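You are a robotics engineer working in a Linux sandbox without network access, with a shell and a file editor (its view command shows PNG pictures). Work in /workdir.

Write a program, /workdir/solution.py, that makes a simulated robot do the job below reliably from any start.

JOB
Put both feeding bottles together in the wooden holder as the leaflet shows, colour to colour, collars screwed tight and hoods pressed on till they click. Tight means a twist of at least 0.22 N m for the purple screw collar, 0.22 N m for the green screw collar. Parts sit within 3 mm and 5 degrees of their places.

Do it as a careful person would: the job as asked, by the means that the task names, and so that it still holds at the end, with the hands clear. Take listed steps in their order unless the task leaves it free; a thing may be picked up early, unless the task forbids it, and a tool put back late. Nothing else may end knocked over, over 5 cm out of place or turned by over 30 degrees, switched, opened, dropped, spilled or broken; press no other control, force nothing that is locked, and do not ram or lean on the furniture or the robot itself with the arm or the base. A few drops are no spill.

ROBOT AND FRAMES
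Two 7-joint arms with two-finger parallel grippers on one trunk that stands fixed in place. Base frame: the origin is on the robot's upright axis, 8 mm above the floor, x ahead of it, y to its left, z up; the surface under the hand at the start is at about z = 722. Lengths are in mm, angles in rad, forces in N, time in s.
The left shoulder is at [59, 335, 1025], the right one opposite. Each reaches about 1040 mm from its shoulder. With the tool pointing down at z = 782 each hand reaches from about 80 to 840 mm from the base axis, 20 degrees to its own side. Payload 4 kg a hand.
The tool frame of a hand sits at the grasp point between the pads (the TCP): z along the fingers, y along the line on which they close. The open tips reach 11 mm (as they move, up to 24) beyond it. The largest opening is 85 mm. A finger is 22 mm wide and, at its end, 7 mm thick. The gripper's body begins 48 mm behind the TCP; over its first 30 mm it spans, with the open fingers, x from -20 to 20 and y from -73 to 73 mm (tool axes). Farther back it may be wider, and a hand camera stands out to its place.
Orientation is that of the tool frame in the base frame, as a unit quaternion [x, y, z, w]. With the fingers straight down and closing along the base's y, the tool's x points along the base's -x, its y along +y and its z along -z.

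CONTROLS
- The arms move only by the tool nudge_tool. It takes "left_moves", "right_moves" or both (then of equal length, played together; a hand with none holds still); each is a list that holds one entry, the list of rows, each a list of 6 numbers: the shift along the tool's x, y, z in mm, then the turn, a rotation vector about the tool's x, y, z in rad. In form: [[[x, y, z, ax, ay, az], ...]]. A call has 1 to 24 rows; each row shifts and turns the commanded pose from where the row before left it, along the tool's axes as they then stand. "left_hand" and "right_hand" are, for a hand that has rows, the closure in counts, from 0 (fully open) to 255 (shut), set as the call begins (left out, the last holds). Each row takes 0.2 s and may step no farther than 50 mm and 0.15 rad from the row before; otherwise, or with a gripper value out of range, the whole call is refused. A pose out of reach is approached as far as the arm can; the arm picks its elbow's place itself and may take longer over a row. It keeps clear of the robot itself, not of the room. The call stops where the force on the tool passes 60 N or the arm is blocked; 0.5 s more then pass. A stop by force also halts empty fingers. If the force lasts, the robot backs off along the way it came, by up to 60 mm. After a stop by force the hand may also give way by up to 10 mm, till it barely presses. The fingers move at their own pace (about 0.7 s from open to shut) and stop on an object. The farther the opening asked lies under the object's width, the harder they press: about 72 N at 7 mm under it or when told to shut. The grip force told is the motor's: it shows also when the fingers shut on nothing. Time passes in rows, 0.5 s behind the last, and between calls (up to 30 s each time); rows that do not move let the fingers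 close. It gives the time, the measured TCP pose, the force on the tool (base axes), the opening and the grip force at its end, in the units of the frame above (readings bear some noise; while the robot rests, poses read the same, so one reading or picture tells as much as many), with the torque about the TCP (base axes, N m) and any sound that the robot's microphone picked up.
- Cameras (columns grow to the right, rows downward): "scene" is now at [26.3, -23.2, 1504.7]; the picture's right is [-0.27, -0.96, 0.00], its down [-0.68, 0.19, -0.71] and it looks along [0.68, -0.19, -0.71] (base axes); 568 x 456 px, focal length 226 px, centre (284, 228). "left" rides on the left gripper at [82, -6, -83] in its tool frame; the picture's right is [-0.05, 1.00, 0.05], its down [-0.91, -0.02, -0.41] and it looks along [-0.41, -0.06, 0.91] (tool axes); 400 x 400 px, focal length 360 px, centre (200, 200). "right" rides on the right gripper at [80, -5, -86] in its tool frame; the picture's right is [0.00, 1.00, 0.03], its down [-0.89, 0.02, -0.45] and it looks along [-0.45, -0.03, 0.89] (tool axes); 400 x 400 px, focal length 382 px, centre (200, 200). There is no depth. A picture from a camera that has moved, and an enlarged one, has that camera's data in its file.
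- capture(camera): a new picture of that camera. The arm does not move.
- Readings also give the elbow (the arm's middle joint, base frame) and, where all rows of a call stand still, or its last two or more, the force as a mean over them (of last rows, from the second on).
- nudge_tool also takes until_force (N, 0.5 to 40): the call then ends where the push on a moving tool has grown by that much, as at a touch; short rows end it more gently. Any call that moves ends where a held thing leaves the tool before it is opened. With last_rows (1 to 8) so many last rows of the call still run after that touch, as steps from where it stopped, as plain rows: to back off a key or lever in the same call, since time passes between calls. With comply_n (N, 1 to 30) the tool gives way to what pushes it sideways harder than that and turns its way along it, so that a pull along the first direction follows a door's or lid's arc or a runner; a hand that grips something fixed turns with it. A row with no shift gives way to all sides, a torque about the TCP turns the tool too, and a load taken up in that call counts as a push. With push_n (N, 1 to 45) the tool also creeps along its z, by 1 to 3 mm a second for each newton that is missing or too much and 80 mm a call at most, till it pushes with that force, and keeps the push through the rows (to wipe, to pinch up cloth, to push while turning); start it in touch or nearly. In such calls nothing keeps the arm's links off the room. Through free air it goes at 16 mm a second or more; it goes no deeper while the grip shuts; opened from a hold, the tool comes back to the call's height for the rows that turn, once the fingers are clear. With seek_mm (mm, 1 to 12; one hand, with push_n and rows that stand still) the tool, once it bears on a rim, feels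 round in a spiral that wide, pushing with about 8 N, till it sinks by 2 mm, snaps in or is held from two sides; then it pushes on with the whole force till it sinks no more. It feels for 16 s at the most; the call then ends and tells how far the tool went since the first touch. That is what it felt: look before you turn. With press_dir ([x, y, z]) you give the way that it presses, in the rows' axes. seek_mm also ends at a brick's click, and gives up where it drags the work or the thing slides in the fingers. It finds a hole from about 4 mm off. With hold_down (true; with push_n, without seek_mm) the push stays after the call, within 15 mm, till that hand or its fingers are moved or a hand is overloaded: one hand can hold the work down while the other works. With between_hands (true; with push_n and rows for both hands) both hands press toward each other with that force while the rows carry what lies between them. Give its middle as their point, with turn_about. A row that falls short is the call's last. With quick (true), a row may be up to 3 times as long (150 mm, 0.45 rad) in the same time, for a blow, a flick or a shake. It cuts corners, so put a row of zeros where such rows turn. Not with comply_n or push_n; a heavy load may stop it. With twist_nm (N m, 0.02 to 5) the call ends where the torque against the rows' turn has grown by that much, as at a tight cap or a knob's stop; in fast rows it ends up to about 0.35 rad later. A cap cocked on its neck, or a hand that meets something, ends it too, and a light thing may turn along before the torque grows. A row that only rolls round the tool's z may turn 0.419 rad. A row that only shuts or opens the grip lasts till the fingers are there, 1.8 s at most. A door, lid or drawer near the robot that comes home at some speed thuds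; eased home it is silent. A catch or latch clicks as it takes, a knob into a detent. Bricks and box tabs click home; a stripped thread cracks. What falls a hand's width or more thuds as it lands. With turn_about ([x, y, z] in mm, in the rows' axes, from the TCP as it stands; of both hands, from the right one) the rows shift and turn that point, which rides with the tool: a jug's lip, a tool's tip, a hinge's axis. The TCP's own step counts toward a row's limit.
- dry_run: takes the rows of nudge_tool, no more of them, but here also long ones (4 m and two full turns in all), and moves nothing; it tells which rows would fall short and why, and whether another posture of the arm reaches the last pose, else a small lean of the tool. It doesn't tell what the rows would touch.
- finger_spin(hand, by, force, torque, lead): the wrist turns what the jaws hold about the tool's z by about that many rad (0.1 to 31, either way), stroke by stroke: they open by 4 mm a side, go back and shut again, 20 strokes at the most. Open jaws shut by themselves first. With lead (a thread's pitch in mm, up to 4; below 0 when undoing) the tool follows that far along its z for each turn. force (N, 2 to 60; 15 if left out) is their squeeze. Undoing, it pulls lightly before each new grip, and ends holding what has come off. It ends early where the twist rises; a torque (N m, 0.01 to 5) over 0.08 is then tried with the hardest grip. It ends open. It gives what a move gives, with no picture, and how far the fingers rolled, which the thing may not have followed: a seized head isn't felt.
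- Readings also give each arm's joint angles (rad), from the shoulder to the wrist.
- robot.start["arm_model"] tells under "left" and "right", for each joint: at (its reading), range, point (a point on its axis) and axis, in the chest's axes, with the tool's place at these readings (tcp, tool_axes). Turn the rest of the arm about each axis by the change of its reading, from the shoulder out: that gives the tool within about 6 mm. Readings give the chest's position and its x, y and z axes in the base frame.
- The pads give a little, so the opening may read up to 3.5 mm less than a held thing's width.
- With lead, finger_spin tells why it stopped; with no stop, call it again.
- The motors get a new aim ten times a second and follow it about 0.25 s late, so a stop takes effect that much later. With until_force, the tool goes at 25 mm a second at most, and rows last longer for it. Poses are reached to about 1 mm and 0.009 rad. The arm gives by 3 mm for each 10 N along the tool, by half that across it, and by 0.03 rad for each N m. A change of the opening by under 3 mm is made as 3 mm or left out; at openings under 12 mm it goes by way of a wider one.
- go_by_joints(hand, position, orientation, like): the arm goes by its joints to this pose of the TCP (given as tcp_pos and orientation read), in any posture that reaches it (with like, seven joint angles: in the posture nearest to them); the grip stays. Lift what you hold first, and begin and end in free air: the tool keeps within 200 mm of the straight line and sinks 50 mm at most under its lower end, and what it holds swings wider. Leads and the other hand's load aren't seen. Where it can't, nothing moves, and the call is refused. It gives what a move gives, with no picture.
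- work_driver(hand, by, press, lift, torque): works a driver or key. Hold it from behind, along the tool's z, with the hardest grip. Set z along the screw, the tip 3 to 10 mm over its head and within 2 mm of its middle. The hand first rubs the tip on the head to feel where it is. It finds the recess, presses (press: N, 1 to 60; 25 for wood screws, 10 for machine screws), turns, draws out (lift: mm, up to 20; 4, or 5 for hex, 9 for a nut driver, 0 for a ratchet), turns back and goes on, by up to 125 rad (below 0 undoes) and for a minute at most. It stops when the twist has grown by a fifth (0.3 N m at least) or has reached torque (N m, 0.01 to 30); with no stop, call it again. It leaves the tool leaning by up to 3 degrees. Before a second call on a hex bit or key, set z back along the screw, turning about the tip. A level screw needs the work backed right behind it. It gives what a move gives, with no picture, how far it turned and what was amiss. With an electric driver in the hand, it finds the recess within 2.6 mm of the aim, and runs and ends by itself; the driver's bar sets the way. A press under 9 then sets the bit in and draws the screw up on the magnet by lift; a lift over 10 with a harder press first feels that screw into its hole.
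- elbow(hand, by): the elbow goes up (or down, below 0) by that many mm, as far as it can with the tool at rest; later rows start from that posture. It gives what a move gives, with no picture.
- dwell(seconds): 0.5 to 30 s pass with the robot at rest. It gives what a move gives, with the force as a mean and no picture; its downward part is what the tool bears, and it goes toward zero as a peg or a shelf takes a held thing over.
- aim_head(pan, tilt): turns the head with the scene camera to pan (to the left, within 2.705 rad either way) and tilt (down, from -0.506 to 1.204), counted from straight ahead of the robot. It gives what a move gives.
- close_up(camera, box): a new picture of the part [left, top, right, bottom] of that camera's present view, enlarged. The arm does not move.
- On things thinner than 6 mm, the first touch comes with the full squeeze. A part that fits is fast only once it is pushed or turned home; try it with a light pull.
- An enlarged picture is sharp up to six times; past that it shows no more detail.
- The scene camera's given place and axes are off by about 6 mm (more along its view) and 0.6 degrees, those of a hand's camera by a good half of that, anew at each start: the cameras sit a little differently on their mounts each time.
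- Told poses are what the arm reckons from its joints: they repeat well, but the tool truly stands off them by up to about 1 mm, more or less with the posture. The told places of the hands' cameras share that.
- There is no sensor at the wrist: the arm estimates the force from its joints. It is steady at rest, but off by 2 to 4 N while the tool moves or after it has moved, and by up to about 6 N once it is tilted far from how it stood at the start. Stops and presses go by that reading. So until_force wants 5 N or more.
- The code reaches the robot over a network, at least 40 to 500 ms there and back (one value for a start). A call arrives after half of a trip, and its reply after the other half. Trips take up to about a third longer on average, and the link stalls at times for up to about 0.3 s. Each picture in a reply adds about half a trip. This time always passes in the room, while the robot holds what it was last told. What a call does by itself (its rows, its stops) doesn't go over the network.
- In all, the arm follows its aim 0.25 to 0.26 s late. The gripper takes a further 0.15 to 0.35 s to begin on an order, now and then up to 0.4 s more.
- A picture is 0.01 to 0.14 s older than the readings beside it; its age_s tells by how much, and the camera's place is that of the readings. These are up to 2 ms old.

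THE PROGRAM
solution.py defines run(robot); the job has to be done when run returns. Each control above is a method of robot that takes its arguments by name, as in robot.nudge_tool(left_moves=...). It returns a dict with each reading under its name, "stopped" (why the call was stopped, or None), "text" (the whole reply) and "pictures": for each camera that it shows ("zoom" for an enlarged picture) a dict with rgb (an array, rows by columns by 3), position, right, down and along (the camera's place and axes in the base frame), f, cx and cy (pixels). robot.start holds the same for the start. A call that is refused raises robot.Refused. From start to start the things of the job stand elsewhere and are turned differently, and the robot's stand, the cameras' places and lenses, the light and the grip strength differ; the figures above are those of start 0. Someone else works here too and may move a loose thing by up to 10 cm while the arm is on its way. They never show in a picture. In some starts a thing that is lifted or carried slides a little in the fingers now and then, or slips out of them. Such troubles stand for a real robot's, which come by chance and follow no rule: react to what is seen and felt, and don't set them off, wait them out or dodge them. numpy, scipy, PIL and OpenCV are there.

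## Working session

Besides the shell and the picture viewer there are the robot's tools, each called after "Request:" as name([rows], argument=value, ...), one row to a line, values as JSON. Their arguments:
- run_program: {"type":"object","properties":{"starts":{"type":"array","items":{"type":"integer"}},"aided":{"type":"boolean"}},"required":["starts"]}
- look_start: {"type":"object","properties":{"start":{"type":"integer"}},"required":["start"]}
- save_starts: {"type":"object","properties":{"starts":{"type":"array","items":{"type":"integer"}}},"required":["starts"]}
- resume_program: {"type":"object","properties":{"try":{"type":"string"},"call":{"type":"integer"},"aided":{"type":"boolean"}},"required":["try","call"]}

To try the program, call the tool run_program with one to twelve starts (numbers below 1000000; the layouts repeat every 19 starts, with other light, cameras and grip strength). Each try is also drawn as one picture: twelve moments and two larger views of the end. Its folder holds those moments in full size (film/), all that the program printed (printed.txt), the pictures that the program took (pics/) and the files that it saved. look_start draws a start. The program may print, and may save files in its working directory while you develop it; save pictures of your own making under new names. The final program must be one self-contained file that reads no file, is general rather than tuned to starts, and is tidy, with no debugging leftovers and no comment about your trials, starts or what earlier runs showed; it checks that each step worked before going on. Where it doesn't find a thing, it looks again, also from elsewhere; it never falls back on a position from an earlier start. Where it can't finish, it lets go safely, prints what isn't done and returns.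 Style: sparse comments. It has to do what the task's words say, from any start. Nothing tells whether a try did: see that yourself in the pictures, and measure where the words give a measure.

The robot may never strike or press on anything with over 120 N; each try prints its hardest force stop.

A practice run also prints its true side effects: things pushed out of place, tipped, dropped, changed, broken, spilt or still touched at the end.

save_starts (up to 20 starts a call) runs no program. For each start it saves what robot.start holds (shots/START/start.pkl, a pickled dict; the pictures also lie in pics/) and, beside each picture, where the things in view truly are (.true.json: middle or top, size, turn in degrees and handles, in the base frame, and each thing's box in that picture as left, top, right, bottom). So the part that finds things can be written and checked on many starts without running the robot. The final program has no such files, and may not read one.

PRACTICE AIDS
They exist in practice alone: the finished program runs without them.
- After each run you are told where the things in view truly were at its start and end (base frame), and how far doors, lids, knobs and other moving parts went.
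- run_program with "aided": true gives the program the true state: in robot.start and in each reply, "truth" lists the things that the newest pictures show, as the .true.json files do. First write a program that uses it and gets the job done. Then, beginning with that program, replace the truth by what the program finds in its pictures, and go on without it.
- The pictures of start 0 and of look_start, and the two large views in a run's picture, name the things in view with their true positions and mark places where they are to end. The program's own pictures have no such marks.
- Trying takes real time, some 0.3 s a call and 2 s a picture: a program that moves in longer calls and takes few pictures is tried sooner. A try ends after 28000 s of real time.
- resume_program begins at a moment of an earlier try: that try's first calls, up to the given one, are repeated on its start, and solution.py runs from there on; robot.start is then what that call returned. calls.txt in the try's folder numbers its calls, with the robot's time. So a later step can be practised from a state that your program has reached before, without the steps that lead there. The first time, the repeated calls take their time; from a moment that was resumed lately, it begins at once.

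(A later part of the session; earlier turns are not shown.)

```bash
cd /workdir; cat src/g_plan.py src/e_table.py
```

```text
# ---------------------------------------------------------------- planning

# The width at which a part is gripped, and the height on it down to which the fingers reach.
GRIPS = {"bottle": (52, 66), "insert": (22.4, 11.2), "tube": (15, 91), "teat": (27.6, 6),
         "collar": (46.5, 3), "hood": (48, 14), "holder": (52, 23)}
# A grip that comes from a part's foot end takes it by its middle, where these have another width.
GIRTHS = {"insert": 35.6, "tube": 8.4}
STEADY_AT = 58
TILTS = (0, 0.15, 0.3, 0.45, 0.6, 0.75, 0.9, 1.05, 1.2, 1.4, 1.9, 2.1, 2.4, 2.75, np.pi,
         -0.2, -0.45, -0.7, -0.9, -1.1, -1.4, -1.9, -2.1, -2.4, -2.75)
# How much wider than a part the fingers are opened.
SPARE, SNUG = 20, 11
# The lean from which a flat part that is let go drops onto its foot.
RIGHTING = 0.95
# The holder has to stay within 50 mm and 30 degrees of its place.
MOST_SHIFT, MOST_TURN = 43, 0.45


def width_of(body, tilt=0.0):
    return (abs(tilt) > 1.7 and GIRTHS.get(body.kind) or GRIPS[body.kind][0]) * body.scale


def grasp_pose(body, yaw, tilt, low=None):
    """The tool's pose for a grip across the body's axis; yaw and tilt count in the body's frame."""
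    R = body.R @ tool_axes(yaw, tilt)
    corner = np.sign(tilt) * PAD * (R[:, 0] - np.cos(2 * tilt) * body.R @ level(yaw))
    tip = body.at(low or GRIPS[body.kind][1]) + corner if abs(tilt) < 1.7 else body.middle + 6 * R[:, 2]
    lift = max(0, body.bottom + 2 + PAD * abs(R[2, 0]) - tip[2])
    tip = tip + lift * (UP - 0.45 * body.axis * (body.kind == "tube" and abs(tilt) < 1.3))
    return tip - R[:, 2] * tip_reach(width_of(body, tilt)), R


def lowest_tip(R):
    """From the TCP to where the shut finger tips touch something level."""
    return R[:, 2] * tip_reach(0) - PAD * R[:, 0] * (R[2, 0] > 0.05)


def overturned(body):
    """Whether a flat part lies so that it can only be gripped from its foot end."""
    return body.kind in ("insert", "collar") and body.lean > 2.05


def cheapest(options):
    return min(options, key=lambda option: option[0])


def ball_gap(a, b):
    return float((cdist(a[:, :3], b[:, :3]) - a[:, 3:] - b[:, 3]).min())


class Planner:
    """Chooses hands, grips, viewpoints and paths that are in reach and clear of things."""

    def __init__(self, table, hands):
        self.table, self.hands = table, hands
        self.tried = []

    def other(self, hand):
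        return self.hands[hand is self.hands[0]]

    def gap(self, hand, p, R, q, but=()):
        """How far the hand and its load keep off the table, its things and the other arm."""
        balls = hand.balls(p, R, q, hand.opening)
        if hand.held:
            balls = np.vstack([balls, dots(hand.held.carried(p, R).surface[::9])])
        return min(self.table.clearance(balls, but), (balls[:, 2] - balls[:, 3]).min() - self.table.z,
                   ball_gap(balls, self.other(hand).present_balls()))

    def clear_poses(self, hand, poses, gap):
        return [(p, R) for p, R in poses if (q := hand.joints(p, R)) is not None and self.gap(hand, p, R, q) > gap]

    def effort(self, hand, body, yaw, tilt, but, rise=70.0, low=None, spare=SPARE):
        """How awkward it is to come down on a body with this grip."""
        p, R = grasp_pose(body, yaw, tilt, low)
        if R[2, 2] > 0.05:
            return np.inf
        q, raised = hand.joints(p, R), hand.joints(p + UP * rise, R)
        if q is None or raised is None:
            return np.inf
        balls = hand.balls(p, R, q, width_of(body, tilt) + spare)
        heights = balls[:, 2] - balls[:, 3]
        gap = min(self.table.clearance(balls, but), heights[PAD_BALLS:].min() - self.table.z)
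        if gap < -6 or heights.min() < min(body.bottom, self.table.z):
            return np.inf
        strain = sum(max(0, 0.7 - j[3]) + 3 * max(0, 0.45 - abs(j[5])) for j in (q, raised))
        return strain + 0.12 * abs(q[6]) + 0.2 * abs(q[4]) + max(0, 18 - gap) ** 2 / 80 + 2 * max(0, 2 - gap)

    def best_yaw(self, hand, body, tilt, but, rise=70.0):
        across = heading(body.R[2])
        ways = [(3 * abs(roll), across + half + roll) for half in (0, np.pi) for roll in (0, -0.2, 0.2, -0.42, 0.42)]
        ways = [(0, yaw) for yaw in HEADINGS] if abs(body.axis[2]) > 0.95 else ways
        return cheapest((cost + self.effort(hand, body, yaw, tilt, but, rise), yaw) for cost, yaw in ways)

    def carry(self, body, goal, beside, rise):
        """The cheapest way to take a body to a goal in one grip: (cost, hand, tilt, yaw there, yaw at the goal)."""
        ways, picks, puts = [], [], []
        for hand, tilt in itertools.product(self.hands, [t for t in TILTS if abs(t) > 1.7 or not overturned(body)]):
            hides_tip = body.kind == "tube" and (0.5 < tilt < 1 or tilt < -0.3)
            failures = sum(h is hand and abs(t - tilt) < 0.25 for h, t in self.tried)
            slant = abs(tilt) + 0.2 * (tilt < 0) + 1.5 * hides_tip + max(0, failures - 1) ** 2 / 2
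            pick, yaw = self.best_yaw(hand, body, tilt, [body])
            put, goal_yaw = self.best_yaw(hand, goal, tilt, [body, *beside], rise)
            ways.append((pick + put + slant, hand, tilt, yaw, goal_yaw))
            picks.append(pick + slant / 2)
            puts.append(put + slant)
        return cheapest(ways), min(picks) + min(puts)

    def stopover(self, body, goal, beside, rise):
        """The way to a bare place where a body can be gripped better for its goal, and the body as it is left there."""
        later = Planner(copy.copy(self.table), self.hands)
        later.table.loose = [b for b in self.table.loose if b is not body]
        options, spots, stands = [(np.inf, np.inf)], later.table.free_spots()[:5], body.kind != "tube"
        for lean in [RIGHTING * overturned(body)] * stands + FALLEN[body.kind]:
            rest = body.posed(body.p, turn([0, lean, 0]))
            for spot in spots:
                upright, there = body.posed(spot, np.eye(3)), rest.posed(rest.p + spot - rest.middle).resting(spot[2])
                for stop in [there.turned(turn(UP * a), spot) for a in (HEADINGS[::3] if 0 < lean < 3 else [0])]:
                    way = self.carry(body, stop, [], 70)[0]
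                    if way[0] < cheapest(options)[0]:
                        onward = later.carry(stop if lean > RIGHTING else upright, goal, beside, rise)[0][0]
                        if lean > RIGHTING and stands:
                            onward = min(onward, 2 + later.carry(stop, upright, [], 70)[0][0])
                        options.append((way[0] + min(onward, 20), *way, stop))
                if cheapest(options)[0] < 4 + 2 * body.lean:
                    return cheapest(options)[1:]
            if cheapest(options)[0] < 14:
                break
        return cheapest(options)[1:]

    def dragging(self, body):
        """How shut finger tips, behind a body or on it, draw it to a freer place: (hand, place, axes, shift)."""
        table, options = self.table, [(np.inf,)]
        for a, behind in itertools.product(HEADINGS[::2], (True, False)):
            way = level(a)
            places = [body.middle + far * way for far in (15, 50)]
            room = sum(min(45, table.clearance(dots(place), [body])) for place in places)
            cost = 0.2 * length(places[1][:2] - [560, 0]) - room - 8 * behind
            back = ((body.middle - body.surface) @ way).max() + 16 if behind else -5
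            for hand, tilt, yaw in itertools.product(self.hands, (0, 0.3, 0.6, 0.9), HEADINGS[::3]):
                R, shift = tool_axes(yaw, tilt), (50 + 10 * behind) * way
                p = body.middle - back * way - lowest_tip(R)
                poses = [(place, R, hand.joints(place, R)) for place in (p + 4 * UP, p + 60 * UP, p + shift + 4 * UP)]
                if cost + 8 * tilt > cheapest(options)[0] or any(q is None for _, _, q in poses):
                    continue
                gap = min(table.clearance(hand.balls(*pose, 0), [body]) for pose in poses)
                if gap > -8 and not (behind and min(table.clearance(hand.balls(*pose, 0)) for pose in poses[:2]) < 0):
                    options.append((cost + 8 * tilt + 4 * max(0, 6 - gap), hand, p, R, shift))
        if len(options) == 1 or (body.kind in ("bottle", "tube") and body.lean < 0.3):
            raise Trouble(f"the {body.kind} is out of reach")
        return cheapest(options)[1:]

    def vantage(self, hand, p, R, body):
        """A pose near (p, R) from which the hand's camera sees as much as it can of a body."""
        others, options = self.table.bodies(but=[body]), [(np.inf,)]
        sideways = [np.zeros(3)] + [level(a) * r for r in (30, 60) for a in HEADINGS[::3]]
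        sights = [hand.lens.eye + far * np.array([x, y, 1]) @ hand.lens.axes
                  for x in (-0.25, 0, 0.25) for y in (-0.2, 0.1, 0.35) for far in (200, 270, 340)]
        places = [p + UP * up + side for up in (0, 35, 70, 120) for side in sideways]
        for nod, spin in itertools.product((0, -0.3, -0.6, 0.3), (0, 0.5, -0.5)):
            axes = turn(UP * spin) @ R @ turn([0, nod, 0])
            for place in places + [body.middle - axes @ sight for sight in sights]:
                detour = 0.002 * length(place - p) + 0.7 * abs(nod) + 0.4 * abs(spin)
                q = hand.joints(place, axes) if detour < cheapest(options)[0] else None
                if q is None or self.gap(hand, place, axes, q) < 12:
                    continue
                view = hand.camera(place, axes)
                end_on = max(0, 0.25 - angle(view.eye - body.middle, body.axis)) * (body.kind in ("bottle", "hood"))
                shown = share_shown(view, body, hand.screens(place, axes) + others)
                options.append((1 - shown + end_on + detour, place, axes))
        if len(options) == 1:
            raise Trouble(f"there is no clear view of the {body.kind}")
        return cheapest(options)[1:]

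    def path(self, hand, p, R):
        """Three poses that lead to (p, R) over whatever stands between, and the posture at the second; or None."""
        def raised(place, axes, z):
            place = at_height(place, max(place[2], z))
            inward = -level(heading(place - axes[:, 2] * LINKS[2] - hand.shoulder))
            places = (place + inward * d for d in (0, 15, -15, 30, -30, 60, -60, 100, 150))
            return next(((v, axes) for v in places if hand.joints(v, axes) is not None), None)

        options = [(-3, None)]
        for z in min(p[2], hand.p[2]) + np.arange(0, 330, 30):
            poses = [raised(hand.p, hand.R, 0), raised(hand.p, hand.R, z), raised(p, R, z), (p, R)]
            if None in poses or hand.joints(p, R) is None:
                continue
            qs = [hand.joints(*pose, like) for pose, like in zip(poses, [hand.q] * 2 + [hand.joints(p, R)] * 2)]
            gaps = []
            for k, straight in enumerate((True, False, True)):
                n = int(abs(qs[k + 1] - qs[k]) @ [25, 20, 0, 15, 8, 8, 3]) + 2
                for q, place in zip(np.linspace(qs[k], qs[k + 1], n), np.linspace(poses[k][0], poses[k + 1][0], n)):
                    joints, axes = hand.chain(q)
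                    gaps.append(self.gap(hand, *((place, poses[k][1]) if straight else (joints[-1], axes)), q))
            if min(gaps) > min(25, gaps[0] - 1, gaps[-1] - 1):
                return *poses[1:], qs[2]
            options.append((-min(gaps), (*poses[1:], qs[2])))
        return cheapest(options)[1]

    def screwing(self, stack):
        """How a collar is best turned: cost, (hand, first yaw, tilt, stroke), the other hand's (yaw, tilt)."""
        bottle, collar = (b.posed(b.p, np.eye(3)) for b in (stack[0], stack[-1]))
        yaws = np.arange(48) * np.pi / 24

        def grips(hand, body, tilt, rise, low=None):
            for yaw in yaws:
                cost = self.effort(hand, body, yaw, tilt, stack, rise, low, SNUG)
                p, R = grasp_pose(body, yaw, tilt, low)
                balls = hand.balls(p, R, hand.joints(p, R), width_of(body) + SNUG) if cost < 12 else None
                yield cost, (yaw, tilt), balls

        def crowding(balls, others):
            gap = 15 if balls is None or others is None else ball_gap(balls, others)
            return max(0, 15 - gap) ** 2 / 15

        options = [(np.inf, None, None)]
        for hand in self.hands:
            holds = [g for tilt in (1.1, 1.25, 1.4, 1.55) for g in grips(self.other(hand), bottle, tilt, 130, STEADY_AT)]
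            holds = sorted((g for g in holds if g[0] < 12), key=lambda g: g[0]) + [(25, None, None)]
            for tilt in TILTS[:9]:
                turns = list(grips(hand, collar, tilt, 65))
                for cost, hold, holding in holds:
                    if cost + 2 * tilt > cheapest(options)[0]:
                        break
                    costs = [c + crowding(balls, holding) for c, _, balls in turns]
                    for steps in (2, 3, 4, 6, 8, 12, 16, 20, 24):
                        worst = np.max([np.roll(costs, k) for k in range(steps + 1)], axis=0)
                        options.append((cost + worst.min() + 2 * tilt + 10 / steps,
                                        (hand, yaws[np.argmin(worst)], tilt, yaws[steps]), hold))
        return cheapest(options)

    def holder_place(self):
        """Where the holder had best stand for screwing, there or close by, and the (hand, yaw, tilt) to slide it."""
        table, holder = self.table, self.table.holder

        def awkwardness(place):
            later = copy.copy(table)
            later.holder, later.loose = place, [b for b in table.loose if b.kind in ORDER[4:]]
            later.stacks = {c: [Body(kind, later.seat(kind, c), table.scale) for kind in ORDER[:5]] for c in COLOURS}
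            return max(Planner(later, self.hands).screwing(stack)[0] for stack in later.stacks.values())

        options = [(awkwardness(holder), holder, None)]
        inward = heading(max((hand.shoulder - holder.p for hand in self.hands), key=length))
        shifts = [np.zeros(3)] + [MOST_SHIFT * level(inward + a) for a in (0, 0.6, -0.6, 1.2, -1.2)]
        moves = [(4 + shift.any() + 2 * abs(a), shift, a) for shift in shifts for a in (0, MOST_TURN, -MOST_TURN)]
        for bother, shift, a in sorted(moves[1:], key=lambda move: move[0]):
            place = holder.posed(holder.p + shift, turn(UP * a) @ holder.R)
            room = table.clearance(dots(place.edges(UP, 4)[0] - UP * 25), [holder])
            if room > 15 and bother + 1.5 < cheapest(options)[0]:
                grips = itertools.product(self.hands, (np.pi / 2, -np.pi / 2), (0, 0.2, -0.2))
                cost, grip = cheapest((max(self.effort(hand, b, *way, [holder]) for b in (holder, place)), (hand, *way))
                                      for hand, *way in grips)
                options.append((awkwardness(place) + bother + cost, place, grip))
        return cheapest(options)[1:]

    def reach_for(self, body, beside):
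        """The handiest way to come down on a body's top: the hand and the tool's axes."""
        over = body.posed(body.top - UP * GRIPS[body.kind][1] * body.scale, np.eye(3))
        options = []
        for hand, tilt in itertools.product(self.hands, TILTS[:7]):
            cost, yaw = self.best_yaw(hand, over, tilt, beside, 45)
            options.append((cost + 2 * tilt, hand, tool_axes(yaw, tilt)))
        if not np.isfinite(cheapest(options)[0]):
            raise Trouble(f"the {body.kind} is out of reach")
        return cheapest(options)[1:]


# ---------------------------------------------------------------- the table

ORDER = ("bottle", "insert", "tube", "teat", "collar", "hood")
# Height of each part's foot over the bottle's foot: as it is put on, and screwed or pressed home.
PUT_ON = {"bottle": 0, "insert": 114, "tube": 44, "teat": 124, "collar": 118, "hood": 129.3}
HOME = {**PUT_ON, "collar": 110.3, "hood": 122.3}
CELL = 10.0
CELLS = np.stack(np.meshgrid(np.arange(200, 1300, CELL), np.arange(-900, 900, CELL), np.arange(0, 500, CELL),
                             indexing="ij"), axis=-1)


def sort_of(kind, colour):
    return kind, None if kind in PAINTS else colour


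class Table:
    """What is known of the table and the things on it."""

    def __init__(self):
        self.z, self.scale, self.tint = 728.0, 1.0, np.array([-0.24, 0.17, -0.52])
        self.rim = self.holder = self.stand = self.clutter = None
        self.loose = []
        self.stacks = {colour: [] for colour in COLOURS}

    def bodies(self, but=()):
        every = [self.holder, self.stand, *self.loose, *self.stacked()]
        return [b for b in every if b and b not in but]

    def stacked(self):
        return [b for stack in self.stacks.values() for b in stack]

    def perched(self, body):
        """Whether a part leans or lies on something other than the table."""
        return body.bottom > self.z + 9 or min(abs(body.lean - lean) for lean in [0, *FALLEN[body.kind]]) > 0.06

    def afloat(self, body, but=()):
        """Whether a pose is one that a part could not stay in, having nothing to lean on."""
        return self.perched(body) and self.clearance(dots(body.surface), but) > 8

    def inset(self, p):
        return cv2.pointPolygonTest(self.rim, (float(p[0]), float(p[1])), True)

    def bare_points(self):
        points = CELLS[::2, ::2, 0].reshape(-1, 3) + UP * self.z
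        if self.rim is None:
            return points[(abs(points[:, :2] - [600, -50]) < [170, 400]).all(axis=1)]
        return points[[self.inset(p) > 20 for p in points]]

    def poses(self, kind, colour, fallen):
        """The ways in which a thing may rest on the table."""
        upright = Body(kind, UP * self.z, self.scale, colour=colour)
        if kind == "holder":
            return [upright.posed(upright.p, turn(UP * a)) for a in HEADINGS / 2]
        poses = [upright.posed(upright.at(SHAPES["stand"].floor)) if kind == "tube" else upright]
        for lean in FALLEN[kind] if fallen else ():
            poses += leaning(upright, lean, self.z)
        return poses

    def hole(self, colour):
        return self.holder.hole(1 if colour == "purple" else -1)

    def seat(self, kind, colour, heights=PUT_ON):
        """Where a part's foot goes."""
        hole, stack = self.hole(colour), self.stacks[colour]
        return at_height(stack[0].p if stack else hole, hole[2] + heights[kind] * self.scale)

    def rim_of(self, colour):
        """The height that a part has to clear on its way to a seat."""
        return max(b.top[2] for b in [self.holder, *self.stacks[colour]])

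    def move_holder(self, holder):
        """Takes the holder's new place, with what stands in it. Its x axis starts out to the left."""
        if holder.R[:, 0] @ (self.holder.R[:, 0] if self.holder else [0, 1, 0]) < 0:
            holder = holder.turned(turn(UP * np.pi), holder.p)
        self.holder = holder.posed(at_height(holder.p, self.z), turn(UP * heading(holder.R[:, 0])))
        for colour in COLOURS:
            self.move_stack(colour, self.hole(colour))

    def move_stack(self, colour, place):
        for body in self.stacks[colour]:
            body.p = at_height(place, body.p[2])

    def missing(self, known):
        sorts = [sort_of(kind, colour) for kind in ORDER for colour in COLOURS]
        for body in known:
            if body.sort in sorts:
                sorts.remove(body.sort)
        return sorts

    def take_in(self, view, held=()):
        """Renews the map from a view of the whole table; what is hidden now stays where it was."""
        self.tint = Sighting(view, self).top_tint()
        sighting = Sighting(view, self)
        self.rim = sighting.rim()
        if self.stacked():
            holder = sighting.follow_holder()
            moved = max(min(length(holder.hole(a) - self.holder.hole(b)) for a in (1, -1)) for b in (1, -1))
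            if holder.score > 0.3 and moved > 6:
                self.move_holder(holder)
        else:
            for holder in sighting.find([("holder", None)], []):
                self.move_holder(holder)
        remembered, self.loose = self.loose, [b for b in self.loose if self.perched(b)]
        known = self.bodies(but=[self.stand])
        self.loose += sighting.find(self.missing([*known, *held]), known)
        covered = sighting.covered(self.bodies())
        for body in remembered:
            apart = all(length(body.middle - b.middle) > 25 for b in self.loose)
            if apart and body.sort in self.missing([*self.bodies(), *held]) and covered[view.mask(body)].mean() > 0.3:
                self.loose.append(body)
        tubes = [b for b in self.loose if b.kind == "tube" and b.lean < 0.3]
        if tubes:
            stand = sighting.find_stand(tubes, self.bodies(but=[self.stand]))
            self.stand = stand if stand.score > 0.4 else self.stand
        self.map_clutter(sighting)

    def map_clutter(self, sighting):
        """Whatever else stands on the table is taken to fill the space that it hides."""
        other = ~sighting.painted["table"] & ~grown(sighting.covered(self.bodies()), 5 / sighting.grain)
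        filled = sighting.sample(opened(other, 24 / sighting.grain), CELLS + UP * self.z)
        filled[..., 0] &= np.array([[self.inset(p) > 10 for p in row] for row in CELLS[:, :, 0]])
        filled = np.logical_and.accumulate(filled & (CELLS[..., 2] < 290), axis=2)
        filled[-1, -1, 0] = True
        self.clutter = ndimage.distance_transform_edt(~filled) * CELL - CELL / 2

    def clearance(self, balls, but=()):
        """The least gap between balls (x, y, z, radius) and the things on the table."""
        points, radii = balls[:, :3], balls[:, 3]
        cells = (points - CELLS[0, 0, 0] - UP * self.z) / CELL
        gap = (ndimage.map_coordinates(self.clutter, cells.T, order=1, mode="nearest") - radii).min()
        for body in self.bodies(but):
            if (np.linalg.norm(points - body.middle, axis=1) - radii).min() - body.span < min(gap, 80):
                gap = min(gap, (body.distance(points) - radii).min())
        return min(gap, 80)

    def free_spots(self, but=()):
        """Some bare places that both hands reach, the best first."""
        def room(spot):
            balls = np.array([[*spot, 25], [*(spot + UP * 110), 55]])
            return min(self.clearance(balls, but) + 25, self.inset(spot) - 15)

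        grid, spots = [np.array([x, y, self.z]) for x in range(420, 721, 20) for y in range(-320, 321, 20)], []
        for spot in sorted(grid, key=lambda spot: 0.1 * length(spot[:2] - [500, 0]) - room(spot)):
            if not spots or (cdist([spot], spots).min() > 70 and room(spot) > 66):
                spots.append(spot)
        return spots
```

```bash
cd /workdir; cat src/a_base.py src/f_arm.py; cat dev/t28.py dev/t47.py dev/t48.py dev/zdrop2.py
```

```text
"""Assembles two feeding bottles in their wooden holder.

The head camera maps the table. Every part is a solid of revolution, so the hand
cameras measure it by fitting its outline: on the table, in the fingers and in its
seat. Lengths are in mm; shapes are nominal and share one scale that is measured.
"""
import contextlib
import copy
import itertools
from collections import Counter

import cv2
import numpy as np
from scipy import ndimage
from scipy.optimize import least_squares
from scipy.spatial.distance import cdist
from scipy.spatial.transform import Rotation

UP = np.array([0.0, 0.0, 1.0])
SIDES = {"left": 1, "right": -1}
COLOURS = ("purple", "green")


class Trouble(Exception):
    """A step did not work out."""


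class Refusal(Trouble):
    """The robot would not carry out a call."""


# ---------------------------------------------------------------- geometry

def unit(v):
    return v / (np.linalg.norm(v, axis=-1, keepdims=True) + 1e-12)


def length(v):
    return float(np.linalg.norm(v))


def turn(w):
    return cv2.Rodrigues(np.asarray(w, float))[0]


def turn_of(R):
    return Rotation.from_matrix(R).as_rotvec()


def wrap(a):
    return (a + np.pi) % (2 * np.pi) - np.pi


def heading(v):
    return float(np.arctan2(v[1], v[0]))


def level(a):
    return np.array([np.cos(a), np.sin(a), 0.0])


def angle(a, b):
    return float(np.arccos(np.clip(unit(a) @ unit(b), -1, 1)))


def swing(a, b):
    """The shortest rotation that takes direction a to direction b."""
    w = np.cross(a, b)
    if length(w) < 1e-9:
        w = np.cross(a, [0.6, 0.8, 0.01])
    return turn(unit(w) * angle(a, b))


def at_height(p, z):
    return np.array([p[0], p[1], z], float)


def dots(points):
    """Points as balls (x, y, z, radius) of no size."""
    return np.pad(np.atleast_2d(points), ((0, 0), (0, 1)))


def tool_axes(yaw, tilt=0.0):
    """Fingers down, camera on the side `yaw`, tips leaning to that side by `tilt`."""
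    return turn(UP * yaw) @ turn([0, -tilt, 0]) @ np.diag([1.0, -1.0, -1.0])


def tip_reach(opening):
    """How far the finger tips stand beyond the TCP."""
    return float(np.interp(opening, [0, 20, 35, 45, 55, 65, 75, 85], [24.3, 24.1, 23.0, 21.7, 20.0, 17.7, 14.8, 11.2]))


def counts(opening):
    widths, closures = [0, 8.8, 18.5, 35.1, 52.5, 68.4, 85.3], [255, 230, 200, 150, 100, 50, 0]
    return int(round(float(np.interp(opening, widths, closures))))



# ---------------------------------------------------------------- arms

LINKS = (420.8, 314.4, 309.5)
PAD = 11
PAD_BALLS = 12
# An arm that is held farther than this off its aim counts as blocked.
MOST_GIVE = 38


class Rig:
    """The robot with its latest readings."""

    def __init__(self, robot):
        self.robot, self.readings = robot, robot.start

    def call(self, control, **arguments):
        try:
            reply = getattr(self.robot, control)(**arguments)
        except self.robot.Refused as refusal:
            raise Refusal(f"{control} was refused: {refusal}") from None
        if "left_tcp_pos" in reply:
            self.readings = reply
        return reply


class Hand:
    """One arm. `held` is the body in its fingers, in the tool's frame."""

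    def __init__(self, rig, name):
        self.rig, self.name, self.side = rig, name, SIDES[name]
        self.shoulder = np.array(rig.readings["chest position"]) + [60, 329 * self.side, 0]
        self.signs = np.array([-self.side, 1, self.side, 1, self.side, 1, self.side])
        self.rest = self.shoulder + [270, 190 * self.side, 35], tool_axes(0.6 * self.side)
        view = View.of(rig.readings["pictures"][name])
        self.lens = View(view.rgb, (view.eye - self.p) @ self.R, view.axes @ self.R, view.f, view.centre)
        self.camera_error, self.table_tint = np.zeros(6), np.zeros(3)
        self.held = None

    def reading(self, what):
        return np.array(self.rig.readings[f"{self.name}_{what}"], float)

    @property
    def p(self):
        return self.reading("tcp_pos")

    @property
    def R(self):
        return Rotation.from_quat(self.reading("orientation")).as_matrix()

    @property
    def q(self):
        return self.reading("joint angles") * self.signs

    @property
    def opening(self):
        return float(self.reading("grip_width"))

    @property
    def grips(self):
        return self.reading("grip_force") > 0.7 and self.opening > 3

    @property
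    def load(self):
        return self.held.carried(self.p, self.R)

    @property
    def load_tilt(self):
        return float(np.arctan2(self.held.axis[0], -self.held.axis[2]))

    def joints(self, p, R, like=np.zeros(7)):
        """The joint angles for a pose with the elbow up and the forearm rolled as in `like`, or None."""
        upper, fore, hand = LINKS
        wrist = p - R[:, 2] * hand - self.shoulder
        bend = (wrist @ wrist - upper ** 2 - fore ** 2) / (2 * upper * fore)
        if not -0.75 < bend < 0.93 or wrist[0] < 120:
            return None
        elbow = np.arccos(bend)
        lift = angle(wrist, UP) - np.arcsin(fore * np.sin(elbow) / length(wrist))
        M = (turn(UP * heading(wrist)) @ turn([0, lift + elbow, 0])).T @ R
        roll = like[4] + wrap(2 * (heading(M[:, 2]) - like[4])) / 2
        M = turn(-UP * roll) @ M
        q = np.array([heading(wrist), lift, 0, elbow, roll, np.arctan2(M[0, 2], M[2, 2]),
                      np.arctan2(-M[1, 0], -M[1, 1])])
        return q if abs(q[5]) < 1.95 and (abs(q[6]) < 2.85 or like.any()) else None

    def chain(self, q):
        """The shoulder, elbow, wrist and TCP at these joint angles, and the tool's axes."""
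        points, R = [self.shoulder], np.eye(3)
        for k, link in enumerate(LINKS):
            R = R @ turn(UP * q[2 * k]) @ turn([0, q[2 * k + 1], 0])
            points.append(points[-1] + R[:, 2] * link)
        return np.array(points), R @ turn(UP * (q[6] + np.pi))

    def balls(self, p, R, q, opening):
        """Balls (x, y, z, radius) that fill the finger pads, then the rest of the hand and the arm."""
        half, tip = opening / 2, tip_reach(opening)
        finger = np.array([(6, half + 4, tip - 5, 5.5), (5, half + 7, tip - 15, 8), (5, half + 7, tip - 29, 8),
                           (8, half + 10, tip - 44, 10), (7, half + 25, tip - 53, 11),
                           (7, half / 2 + 44, tip - 77, 12), (7, 62, tip - 101, 12), (0, 13, -71, 21)])
        fingers = (finger[:, None] * [[1, 1, 1, 1], [-1, 1, 1, 1], [1, -1, 1, 1], [-1, -1, 1, 1]]).reshape(-1, 4)
        camera = self.lens.eye - 17 * self.lens.axes[2]
        balls = np.vstack([fingers, [(*camera, 24), (-45, 0, -106, 28), (58, 20, -160, 32), (58, -20, -160, 32)],
                           [(0, 0, z, 45) for z in (-135, -190, -250)]])
        balls[:, :3] = p + balls[:, :3] @ R.T
        joints = self.chain(q)[0]
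        arm = np.vstack([np.linspace(joints[0], joints[1], 7), np.linspace(joints[1], joints[2], 7)])
        return np.vstack([balls, np.c_[arm, np.full(len(arm), 58)]])

    def present_balls(self):
        return self.balls(self.p, self.R, self.q, self.opening)

    def nudge(self, rows, **options):
        for first in range(0, len(rows), 24):
            moves = {f"{self.name}_moves": [np.array(rows[first:first + 24], float).tolist()]}
            reply = self.rig.call("nudge_tool", **moves, **options)
            if reply["stopped"]:
                break
        return reply

    def follow(self, poses, **options):
        path = [(self.p, self.R), *poses]
        return self.nudge([[*(b - a) @ A, *turn_of(A.T @ B)] for (a, A), (b, B) in zip(path, path[1:])], **options)

    def move(self, p, R=None, step=30.0, **options):
        """A straight move in rows of at most `step` mm."""
        p0, R0 = self.p, self.R
        w = np.zeros(3) if R is None else turn_of(R @ R0.T)
        n = int(max(length(p - p0) / step, length(w) / 0.12)) + 1
        return self.follow([(p0 + (p - p0) * k / n, turn(w * k / n) @ R0) for k in range(1, n + 1)], **options)

    def settle(self, p, R):
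        """A straight move that is repeated till the tool is just there."""
        for _ in range(3):
            if self.move(p, R)["stopped"]:
                raise Trouble(f"the {self.name} hand was stopped on its way")
            if length(self.p - p) < 0.5:
                break

    def swing_to(self, p, R, q):
        """Goes by the joints to a pose and a posture, in legs that are straight enough to be taken as they are."""
        def leg(place, axes, posture):
            reply = self.rig.call("go_by_joints", hand=self.name, position=place.tolist(),
                                  orientation=Rotation.from_matrix(axes).as_quat().tolist(),
                                  like=(posture * self.signs).tolist())
            if reply["stopped"] or length(self.p - place) > 15:
                raise Trouble(f"the {self.name} hand was stopped on its way: {reply['stopped']}")

        def legs(n):
            for between in np.linspace(self.q, q, n + 1)[1:-1]:
                joints, axes = self.chain(between)
                with contextlib.suppress(Refusal):
                    leg(joints[-1], axes, between)
            leg(p, R, q)

        arc = np.array([self.chain(between)[0][-1] for between in np.linspace(self.q, q, 12)])
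        bulge = cdist(arc, np.linspace(arc[0], arc[-1], 30)).min(axis=1).max()
        sag = arc[[0, -1], 2].min() - arc[:, 2].min()
        try:
            legs(int(np.sqrt(max(bulge / 150, sag / 30))) + 1)
        except Refusal:
            legs(5)

    def grip(self, opening):
        for _ in range(3):
            if not self.nudge([np.zeros(6)] * 3, **{f"{self.name}_hand": counts(opening)})["stopped"]:
                break

    def press(self, force):
        """Pushes straight down with a force, or till something snaps. Gives the way back and whether it did."""
        height, idle = self.p[2], self.reading("contact_force")[2]
        depth, push, stiffness, snapped = 0.0, 0.0, 2.6, False
        while push < force - 3 and not snapped:
            step = min((force - push) / stiffness, MOST_GIVE - max(idle, 0) - depth + height - self.p[2])
            if step < 1:
                break
            reply = self.move(self.p - UP * step, step=4)
            snapped = any(sound in str(reply.get("heard")) for sound in ("snap", "click"))
            if reply["stopped"]:
                return np.zeros(3), snapped
            gain = self.reading("contact_force")[2] - idle - push
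            depth, push, stiffness = depth + step, push + gain, np.clip(gain / step, 1.4, 5)
            if height - self.p[2] > 18:
                break
        return UP * depth, snapped

    def camera(self, p, R):
        lens = self.lens
        return View(lens.rgb, p + R @ lens.eye, lens.axes @ R.T, lens.f, lens.centre).corrected(self.camera_error)

    def screens(self, p, R):
        """What of the hand hides things from its camera."""
        return [Fingers(p, R, self.opening)] + ([self.held.carried(p, R)] if self.held else [])

    def look(self, body=None, margin=0.0):
        """A picture, enlarged to a body and a margin round it."""
        if body is None:
            picture = self.rig.call("capture", camera=self.name)["pictures"][self.name]
        else:
            view = self.camera(self.p, self.R)
            pixels = np.clip(view.project(body.surface), 0, view.size)
            side = np.ptp(pixels, axis=0).max() + 2 * margin / view.mm_per_pixel(body.middle)
            side = int(np.clip(side, view.size.min() / 6, view.size.min()))
            corner = np.clip((pixels.min(axis=0) + pixels.max(axis=0) - side) / 2, 0, view.size - side).astype(int)
            box = [*corner.tolist(), *(corner + side).tolist()]
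            picture = self.rig.call("close_up", camera=self.name, box=box)["pictures"]["zoom"]
        return View.of(picture).corrected(self.camera_error)
from t14 import *
def full_job(r,n):
    j0,S=job_of(r,n); st=dict(pickle.load(open('/workdir/shots/0/start.pkl','rb')))
    j=Job(types.SimpleNamespace(start=st)); j.table=j.plan.table=j0.table; j.head_error=S['head']
    for h,e,l,x in zip(j.hands,S['err'],S['lens'],S['tint']): h.camera_error=e; h.lens=View(h.lens.rgb,*l); h.table_tint=x; place(h,*h.rest)
    return j
def place(h,p,R,w=None):
    r=h.rig.readings; r[h.name+'_tcp_pos']=p; r[h.name+'_orientation']=Rotation.from_matrix(R).as_quat(); r[h.name+'_joint angles']=h.joints(p,R)*h.signs
    if w is not None: r[h.name+'_grip_width']=w
if __name__=='__main__':
    j=full_job('036_start59',202); t=j.table; h=j.hands[1]
    v,g,b,sc=refit('036_start59',216); F=sc[0]; place(h,F.p,F.R,F.half*2); h.held=sc[1].seen_from(F.p,F.R)
    print(F.p,F.R,h.q,v.project(g.middle)); body=t.stacks['green'][-1]; R=F.R
    for far in(200,270,340):
      for y in(-.2,.1,.35):
        pl=body.middle-R@(h.lens.eye+far*np.array([0.25,y,1])@h.lens.axes); q=h.joints(pl,R)
        print(far,y,pl,q is not None and (j.plan.gap(h,pl,R,q),share_shown(h.camera(pl,R),body,h.screens(pl,R)+t.bodies(but=[body]))))
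from t28 import *
r='045_start222'
j=full_job(r,468); t=j.table; L,h=j.hands
v,g,b,sc=refit(r,468); F=sc[0]; place(h,F.p,F.R,F.half*2); print(F.p,F.R[:,2],F.R[:,0],h.q,F.half*2)
def show(h,p,R):
    P=j.plan.path(h,p,R); print([x[0] for x in P[:3]],P[3])
    q0=h.joints(*P[0],h.q)
    print(' '.join('%.0f'%j.plan.gap(h,h.chain(q)[0][-1],h.chain(q)[1],q) for q in np.linspace(q0,P[3],40)))
show(h,*h.rest); place(h,*h.rest)
v,g,b,sc=refit(r,473); F=sc[0]; place(L,*L.rest,F.half*2); print(F.p,F.R[:,2],L.q); show(L,F.p,F.R)
q1=L.joints(F.p,F.R); a,b=L.p,F.p
for q in np.linspace(L.q,q1,14):
    J,A=L.chain(q); u=np.clip((J[-1]-a)@(b-a)/((b-a)@(b-a)),0,1); print(J[-1].round(),J[-2].round(),round(length(J[-1]-a-u*(b-a))))
from t28 import *
import glob
r='045_start220'; n=int(sorted(glob.glob('../runs/%s/state*'%r))[-1][-8:-4])
j=full_job(r,n); t=j.table; P=j.plan
b=refit(r,660)[2]; t.loose=[x for x in t.loose if not(x.kind=='teat' and x.p[1]>300)]+[b]
print([(x.kind,x.p.round()) for x in t.loose], b.axis)
print(np.array(t.free_spots([b])[:12:4]))
for h in j.hands:
    print(h.name,'pick',[(tl,round(P.best_yaw(h,b,tl,[b])[0],1)) for tl in TILTS if abs(tl)<1.5])
    for s in t.free_spots([b])[:12:8]:
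        g=b.posed(s,np.eye(3)); print('  put',[round(float(P.best_yaw(h,g,tl,[b])[0]),1) for tl in TILTS if abs(tl)<1.5])
    g=b.posed(t.seat('teat','purple'),np.eye(3)); print('  seat',[round(float(P.best_yaw(h,g,tl,[b]+t.stacks['purple'])[0]),1) for tl in TILTS if abs(tl)<1.5])

# drop things on purpose along the way
_put_on=Job.put_on; _sw=Hand.swing_to; DR={'n':Counter(),'arm':False}
def put_on(self,hand,colour):
    if 'rng' not in DR: DR['rng']=np.random.default_rng(int(abs(self.head_error[0])*1e3)+SEED)
    key=hand.held.kind,colour; DR['arm']=DR['n'][key]<1 and DR['rng'].random()<DROPS.get(key[0],0); DR['n'][key]+=1
    try: return _put_on(self,hand,colour)
    finally: DR['arm']=False
def sw(self,p,R,q):
    if DR['arm'] and self.held:
        DR['arm']=False; rng=DR['rng']; u=rng.uniform(.15,.95); q0=self.q
        def at(u):
            b=q0+(q-q0)*u; J,A=self.chain(b); return J[-1],A,b
        n=max(length(p-self.p)/45,length(turn_of(R@self.R.T))/.12,1); u0=max(0.02,u-2/n)
        _sw(self,*at(u0)); log('INJECT drop',short(self.load))
        self.follow([at(min(1,u0+k/n*.8))[:2] for k in range(1,6)],**{self.name+'_hand':counts(self.opening+15)})
        raise Trouble('injected drop')
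    return _sw(self,p,R,q)
Job.put_on=put_on; Hand.swing_to=sw
```

```bash
cd /workdir; diff -r src_045 src; cat dev/build.sh; nproc
```

```text
diff -r src_045/d_find.py src/d_find.py
13c13
<           "collar": [1.571, np.pi], "hood": [1.571, np.pi]}
---
>           "collar": [1.571, np.pi], "hood": [1.571, 2.08, np.pi]}
174c174
<         poses = [body for lean in HEADINGS[:13] for floor in (0, 36, 125)
---
>         poses = [body for lean in HEADINGS[:13] for floor in (0, 36, 125, 165)
diff -r src_045/e_table.py src/e_table.py
139,140c139,142
<         """Bare places that both hands reach, the best first."""
<         spots = [np.array([x, y, self.z]) for x in range(420, 660, 20) for y in range(-240, 241, 20)]
---
>         """Some bare places that both hands reach, the best first."""
>         def room(spot):
>             balls = np.array([[*spot, 25], [*(spot + UP * 110), 55]])
>             return min(self.clearance(balls, but) + 25, self.inset(spot) - 15)
142,146c144,148
<         def merit(spot):
<             room = self.clearance(dots(spot), but)
<             return min(room, self.inset(spot) - 20) - 0.1 * length(spot[:2] - [500, 0])
< 
<         return sorted(spots, key=merit, reverse=True)
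---
>         grid, spots = [np.array([x, y, self.z]) for x in range(420, 721, 20) for y in range(-320, 321, 20)], []
>         for spot in sorted(grid, key=lambda spot: 0.1 * length(spot[:2] - [500, 0]) - room(spot)):
>             if not spots or (cdist([spot], spots).min() > 70 and room(spot) > 66):
>                 spots.append(spot)
>         return spots
diff -r src_045/f_arm.py src/f_arm.py
142c142
<         """Goes by the joints to a pose and a posture; in several legs if it is refused in one."""
---
>         """Goes by the joints to a pose and a posture, in legs that are straight enough to be taken as they are."""
150,153c150,151
<         try:
<             leg(p, R, q)
<         except Refusal:
<             for between in np.linspace(self.q, q, 6)[1:-1]:
---
>         def legs(n):
>             for between in np.linspace(self.q, q, n + 1)[1:-1]:
157a156,163
> 
>         arc = np.array([self.chain(between)[0][-1] for between in np.linspace(self.q, q, 12)])
>         bulge = cdist(arc, np.linspace(arc[0], arc[-1], 30)).min(axis=1).max()
>         sag = arc[[0, -1], 2].min() - arc[:, 2].min()
>         try:
>             legs(int(np.sqrt(max(bulge / 150, sag / 30))) + 1)
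>         except Refusal:
>             legs(5)
diff -r src_045/g_plan.py src/g_plan.py
14a15,16
> # The lean from which a flat part that is let go drops onto its foot.
> RIGHTING = 0.95
28c30,31
<     tip[2] = max(tip[2], body.bottom + 2 + PAD * abs(R[2, 0]))
---
>     lift = max(0, body.bottom + 2 + PAD * abs(R[2, 0]) - tip[2])
>     tip = tip + lift * (UP - 0.45 * body.axis * (body.kind == "tube" and abs(tilt) < 1.3))
36a40,44
> def overturned(body):
>     """Whether a flat part lies so that it can only be gripped from its foot end."""
>     return body.kind in ("insert", "collar") and body.lean > 2.05
> 
> 
91,92c99,100
<         for hand, tilt in itertools.product(self.hands, [t for t in TILTS if abs(t) > 1.7 or body.lean < 2.05]):
<             hides_tip = body.kind == "tube" and 0.5 < tilt < 1
---
>         for hand, tilt in itertools.product(self.hands, [t for t in TILTS if abs(t) > 1.7 or not overturned(body)]):
>             hides_tip = body.kind == "tube" and (0.5 < tilt < 1 or tilt < -0.3)
102,105c110,115
<     def stopover(self, body):
<         """A bare place to set a body down at for a better grip, as upright as can be, and the way there."""
<         options = []
<         for lean in [0.95 * (body.lean > 2.05)] * (body.kind != "tube") + FALLEN[body.kind]:
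---
>     def stopover(self, body, goal, beside, rise):
>         """The way to a bare place where a body can be gripped better for its goal, and the body as it is left there."""
>         later = Planner(copy.copy(self.table), self.hands)
>         later.table.loose = [b for b in self.table.loose if b is not body]
>         options, spots, stands = [(np.inf, np.inf)], later.table.free_spots()[:5], body.kind != "tube"
>         for lean in [RIGHTING * overturned(body)] * stands + FALLEN[body.kind]:
107,113c117,128
<             for spot in self.table.free_spots(but=[body])[:12:4]:
<                 there = rest.posed(rest.p + spot - rest.middle).resting(self.table.z)
<                 goals = [there.turned(turn(UP * a), spot) for a in (HEADINGS[::3] if 0 < lean < 3 else [0])]
<                 options += [(*self.carry(body, goal, [], 70)[0], goal) for goal in goals]
<                 if cheapest(options)[0] < 2 + 2 * body.lean:
<                     return cheapest(options)
<             if cheapest(options)[0] < 10:
---
>             for spot in spots:
>                 upright, there = body.posed(spot, np.eye(3)), rest.posed(rest.p + spot - rest.middle).resting(spot[2])
>                 for stop in [there.turned(turn(UP * a), spot) for a in (HEADINGS[::3] if 0 < lean < 3 else [0])]:
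>                     way = self.carry(body, stop, [], 70)[0]
>                     if way[0] < cheapest(options)[0]:
>                         onward = later.carry(stop if lean > RIGHTING else upright, goal, beside, rise)[0][0]
>                         if lean > RIGHTING and stands:
>                             onward = min(onward, 2 + later.carry(stop, upright, [], 70)[0][0])
>                         options.append((way[0] + min(onward, 20), *way, stop))
>                 if cheapest(options)[0] < 4 + 2 * body.lean:
>                     return cheapest(options)[1:]
>             if cheapest(options)[0] < 14:
115c130
<         return cheapest(options)
---
>         return cheapest(options)[1:]
diff -r src_045/h_job.py src/h_job.py
291a292,293
>             # A bare bottle neck looks much like an insert.
>             seen.score *= 0.8 if seen.kind == "insert" else 1
307c309
<             seen = rivals[np.argmax([b.score - doubt - table.afloat(b, [body]) for b, doubt in zip(rivals, doubts)])]
---
>             seen = rivals[np.argmax([b.score - d - 0.2 * table.afloat(b, [body]) for b, d in zip(rivals, doubts)])]
437a440,450
>     def bring_near(self, hand, R, seat):
>         """Carries the load low over the table, as far toward its seat as there is room."""
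>         for _ in range(2):
>             ends = [at_height(p, self.table.z + 60) for p in (seat, hand.load.p)]
>             feet = np.linspace(*ends, int(length(ends[1] - ends[0]) / 30) + 1)[:-2]
>             for pose in self.plan.clear_poses(hand, [self.upright_pose(hand, R, foot) for foot in feet], 25):
>                 path = self.plan.path(hand, *pose)
>                 if path and path[1][0][2] < pose[0][2] + 65:
>                     self.travel(hand, *pose)
>                     break
> 
442c455,456
<         cost, yaw = self.plan.best_yaw(hand, hand.held.posed(seat, np.eye(3)), hand.load_tilt, stack, rim + 45 - seat[2])
---
>         placed = hand.held.posed(seat, np.eye(3))
>         cost, yaw = self.plan.best_yaw(hand, placed, hand.load_tilt, stack, rim + 45 - seat[2])
445a460
>         self.bring_near(hand, R, seat)
532,533c547,548
<             rise = table.rim_of(colour) + 45 - seat[2]
<             (cost, hand, tilt, yaw, _), apart = self.plan.carry(body, body.posed(seat, np.eye(3)), stack, rise)
---
>             errand = body, body.posed(seat, np.eye(3)), stack, table.rim_of(colour) + 45 - seat[2]
>             (cost, hand, tilt, yaw, _), apart = self.plan.carry(*errand)
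536c551
<                 detour = self.plan.stopover(body)
---
>                 detour = self.plan.stopover(*errand)
669c684
<         for lean, spot, a in itertools.product(leans, self.table.free_spots()[:40:4], (0, 0.8, -0.8)):
---
>         for lean, spot, a in itertools.product(leans, self.table.free_spots()[:10], (0, 0.8, -0.8)):
#!/bin/bash
# no arg: dev/sol.py only; d: debug solution; c: clean solution
cd /workdir; cat src/[a-z]_*.py > dev/sol.py
[ "$1" = d ] && cat dev/sol.py dev/zdebug.py > solution.py
[ "$1" = c ] && cp dev/sol.py solution.py
python3 -m py_compile dev/sol.py
2
```

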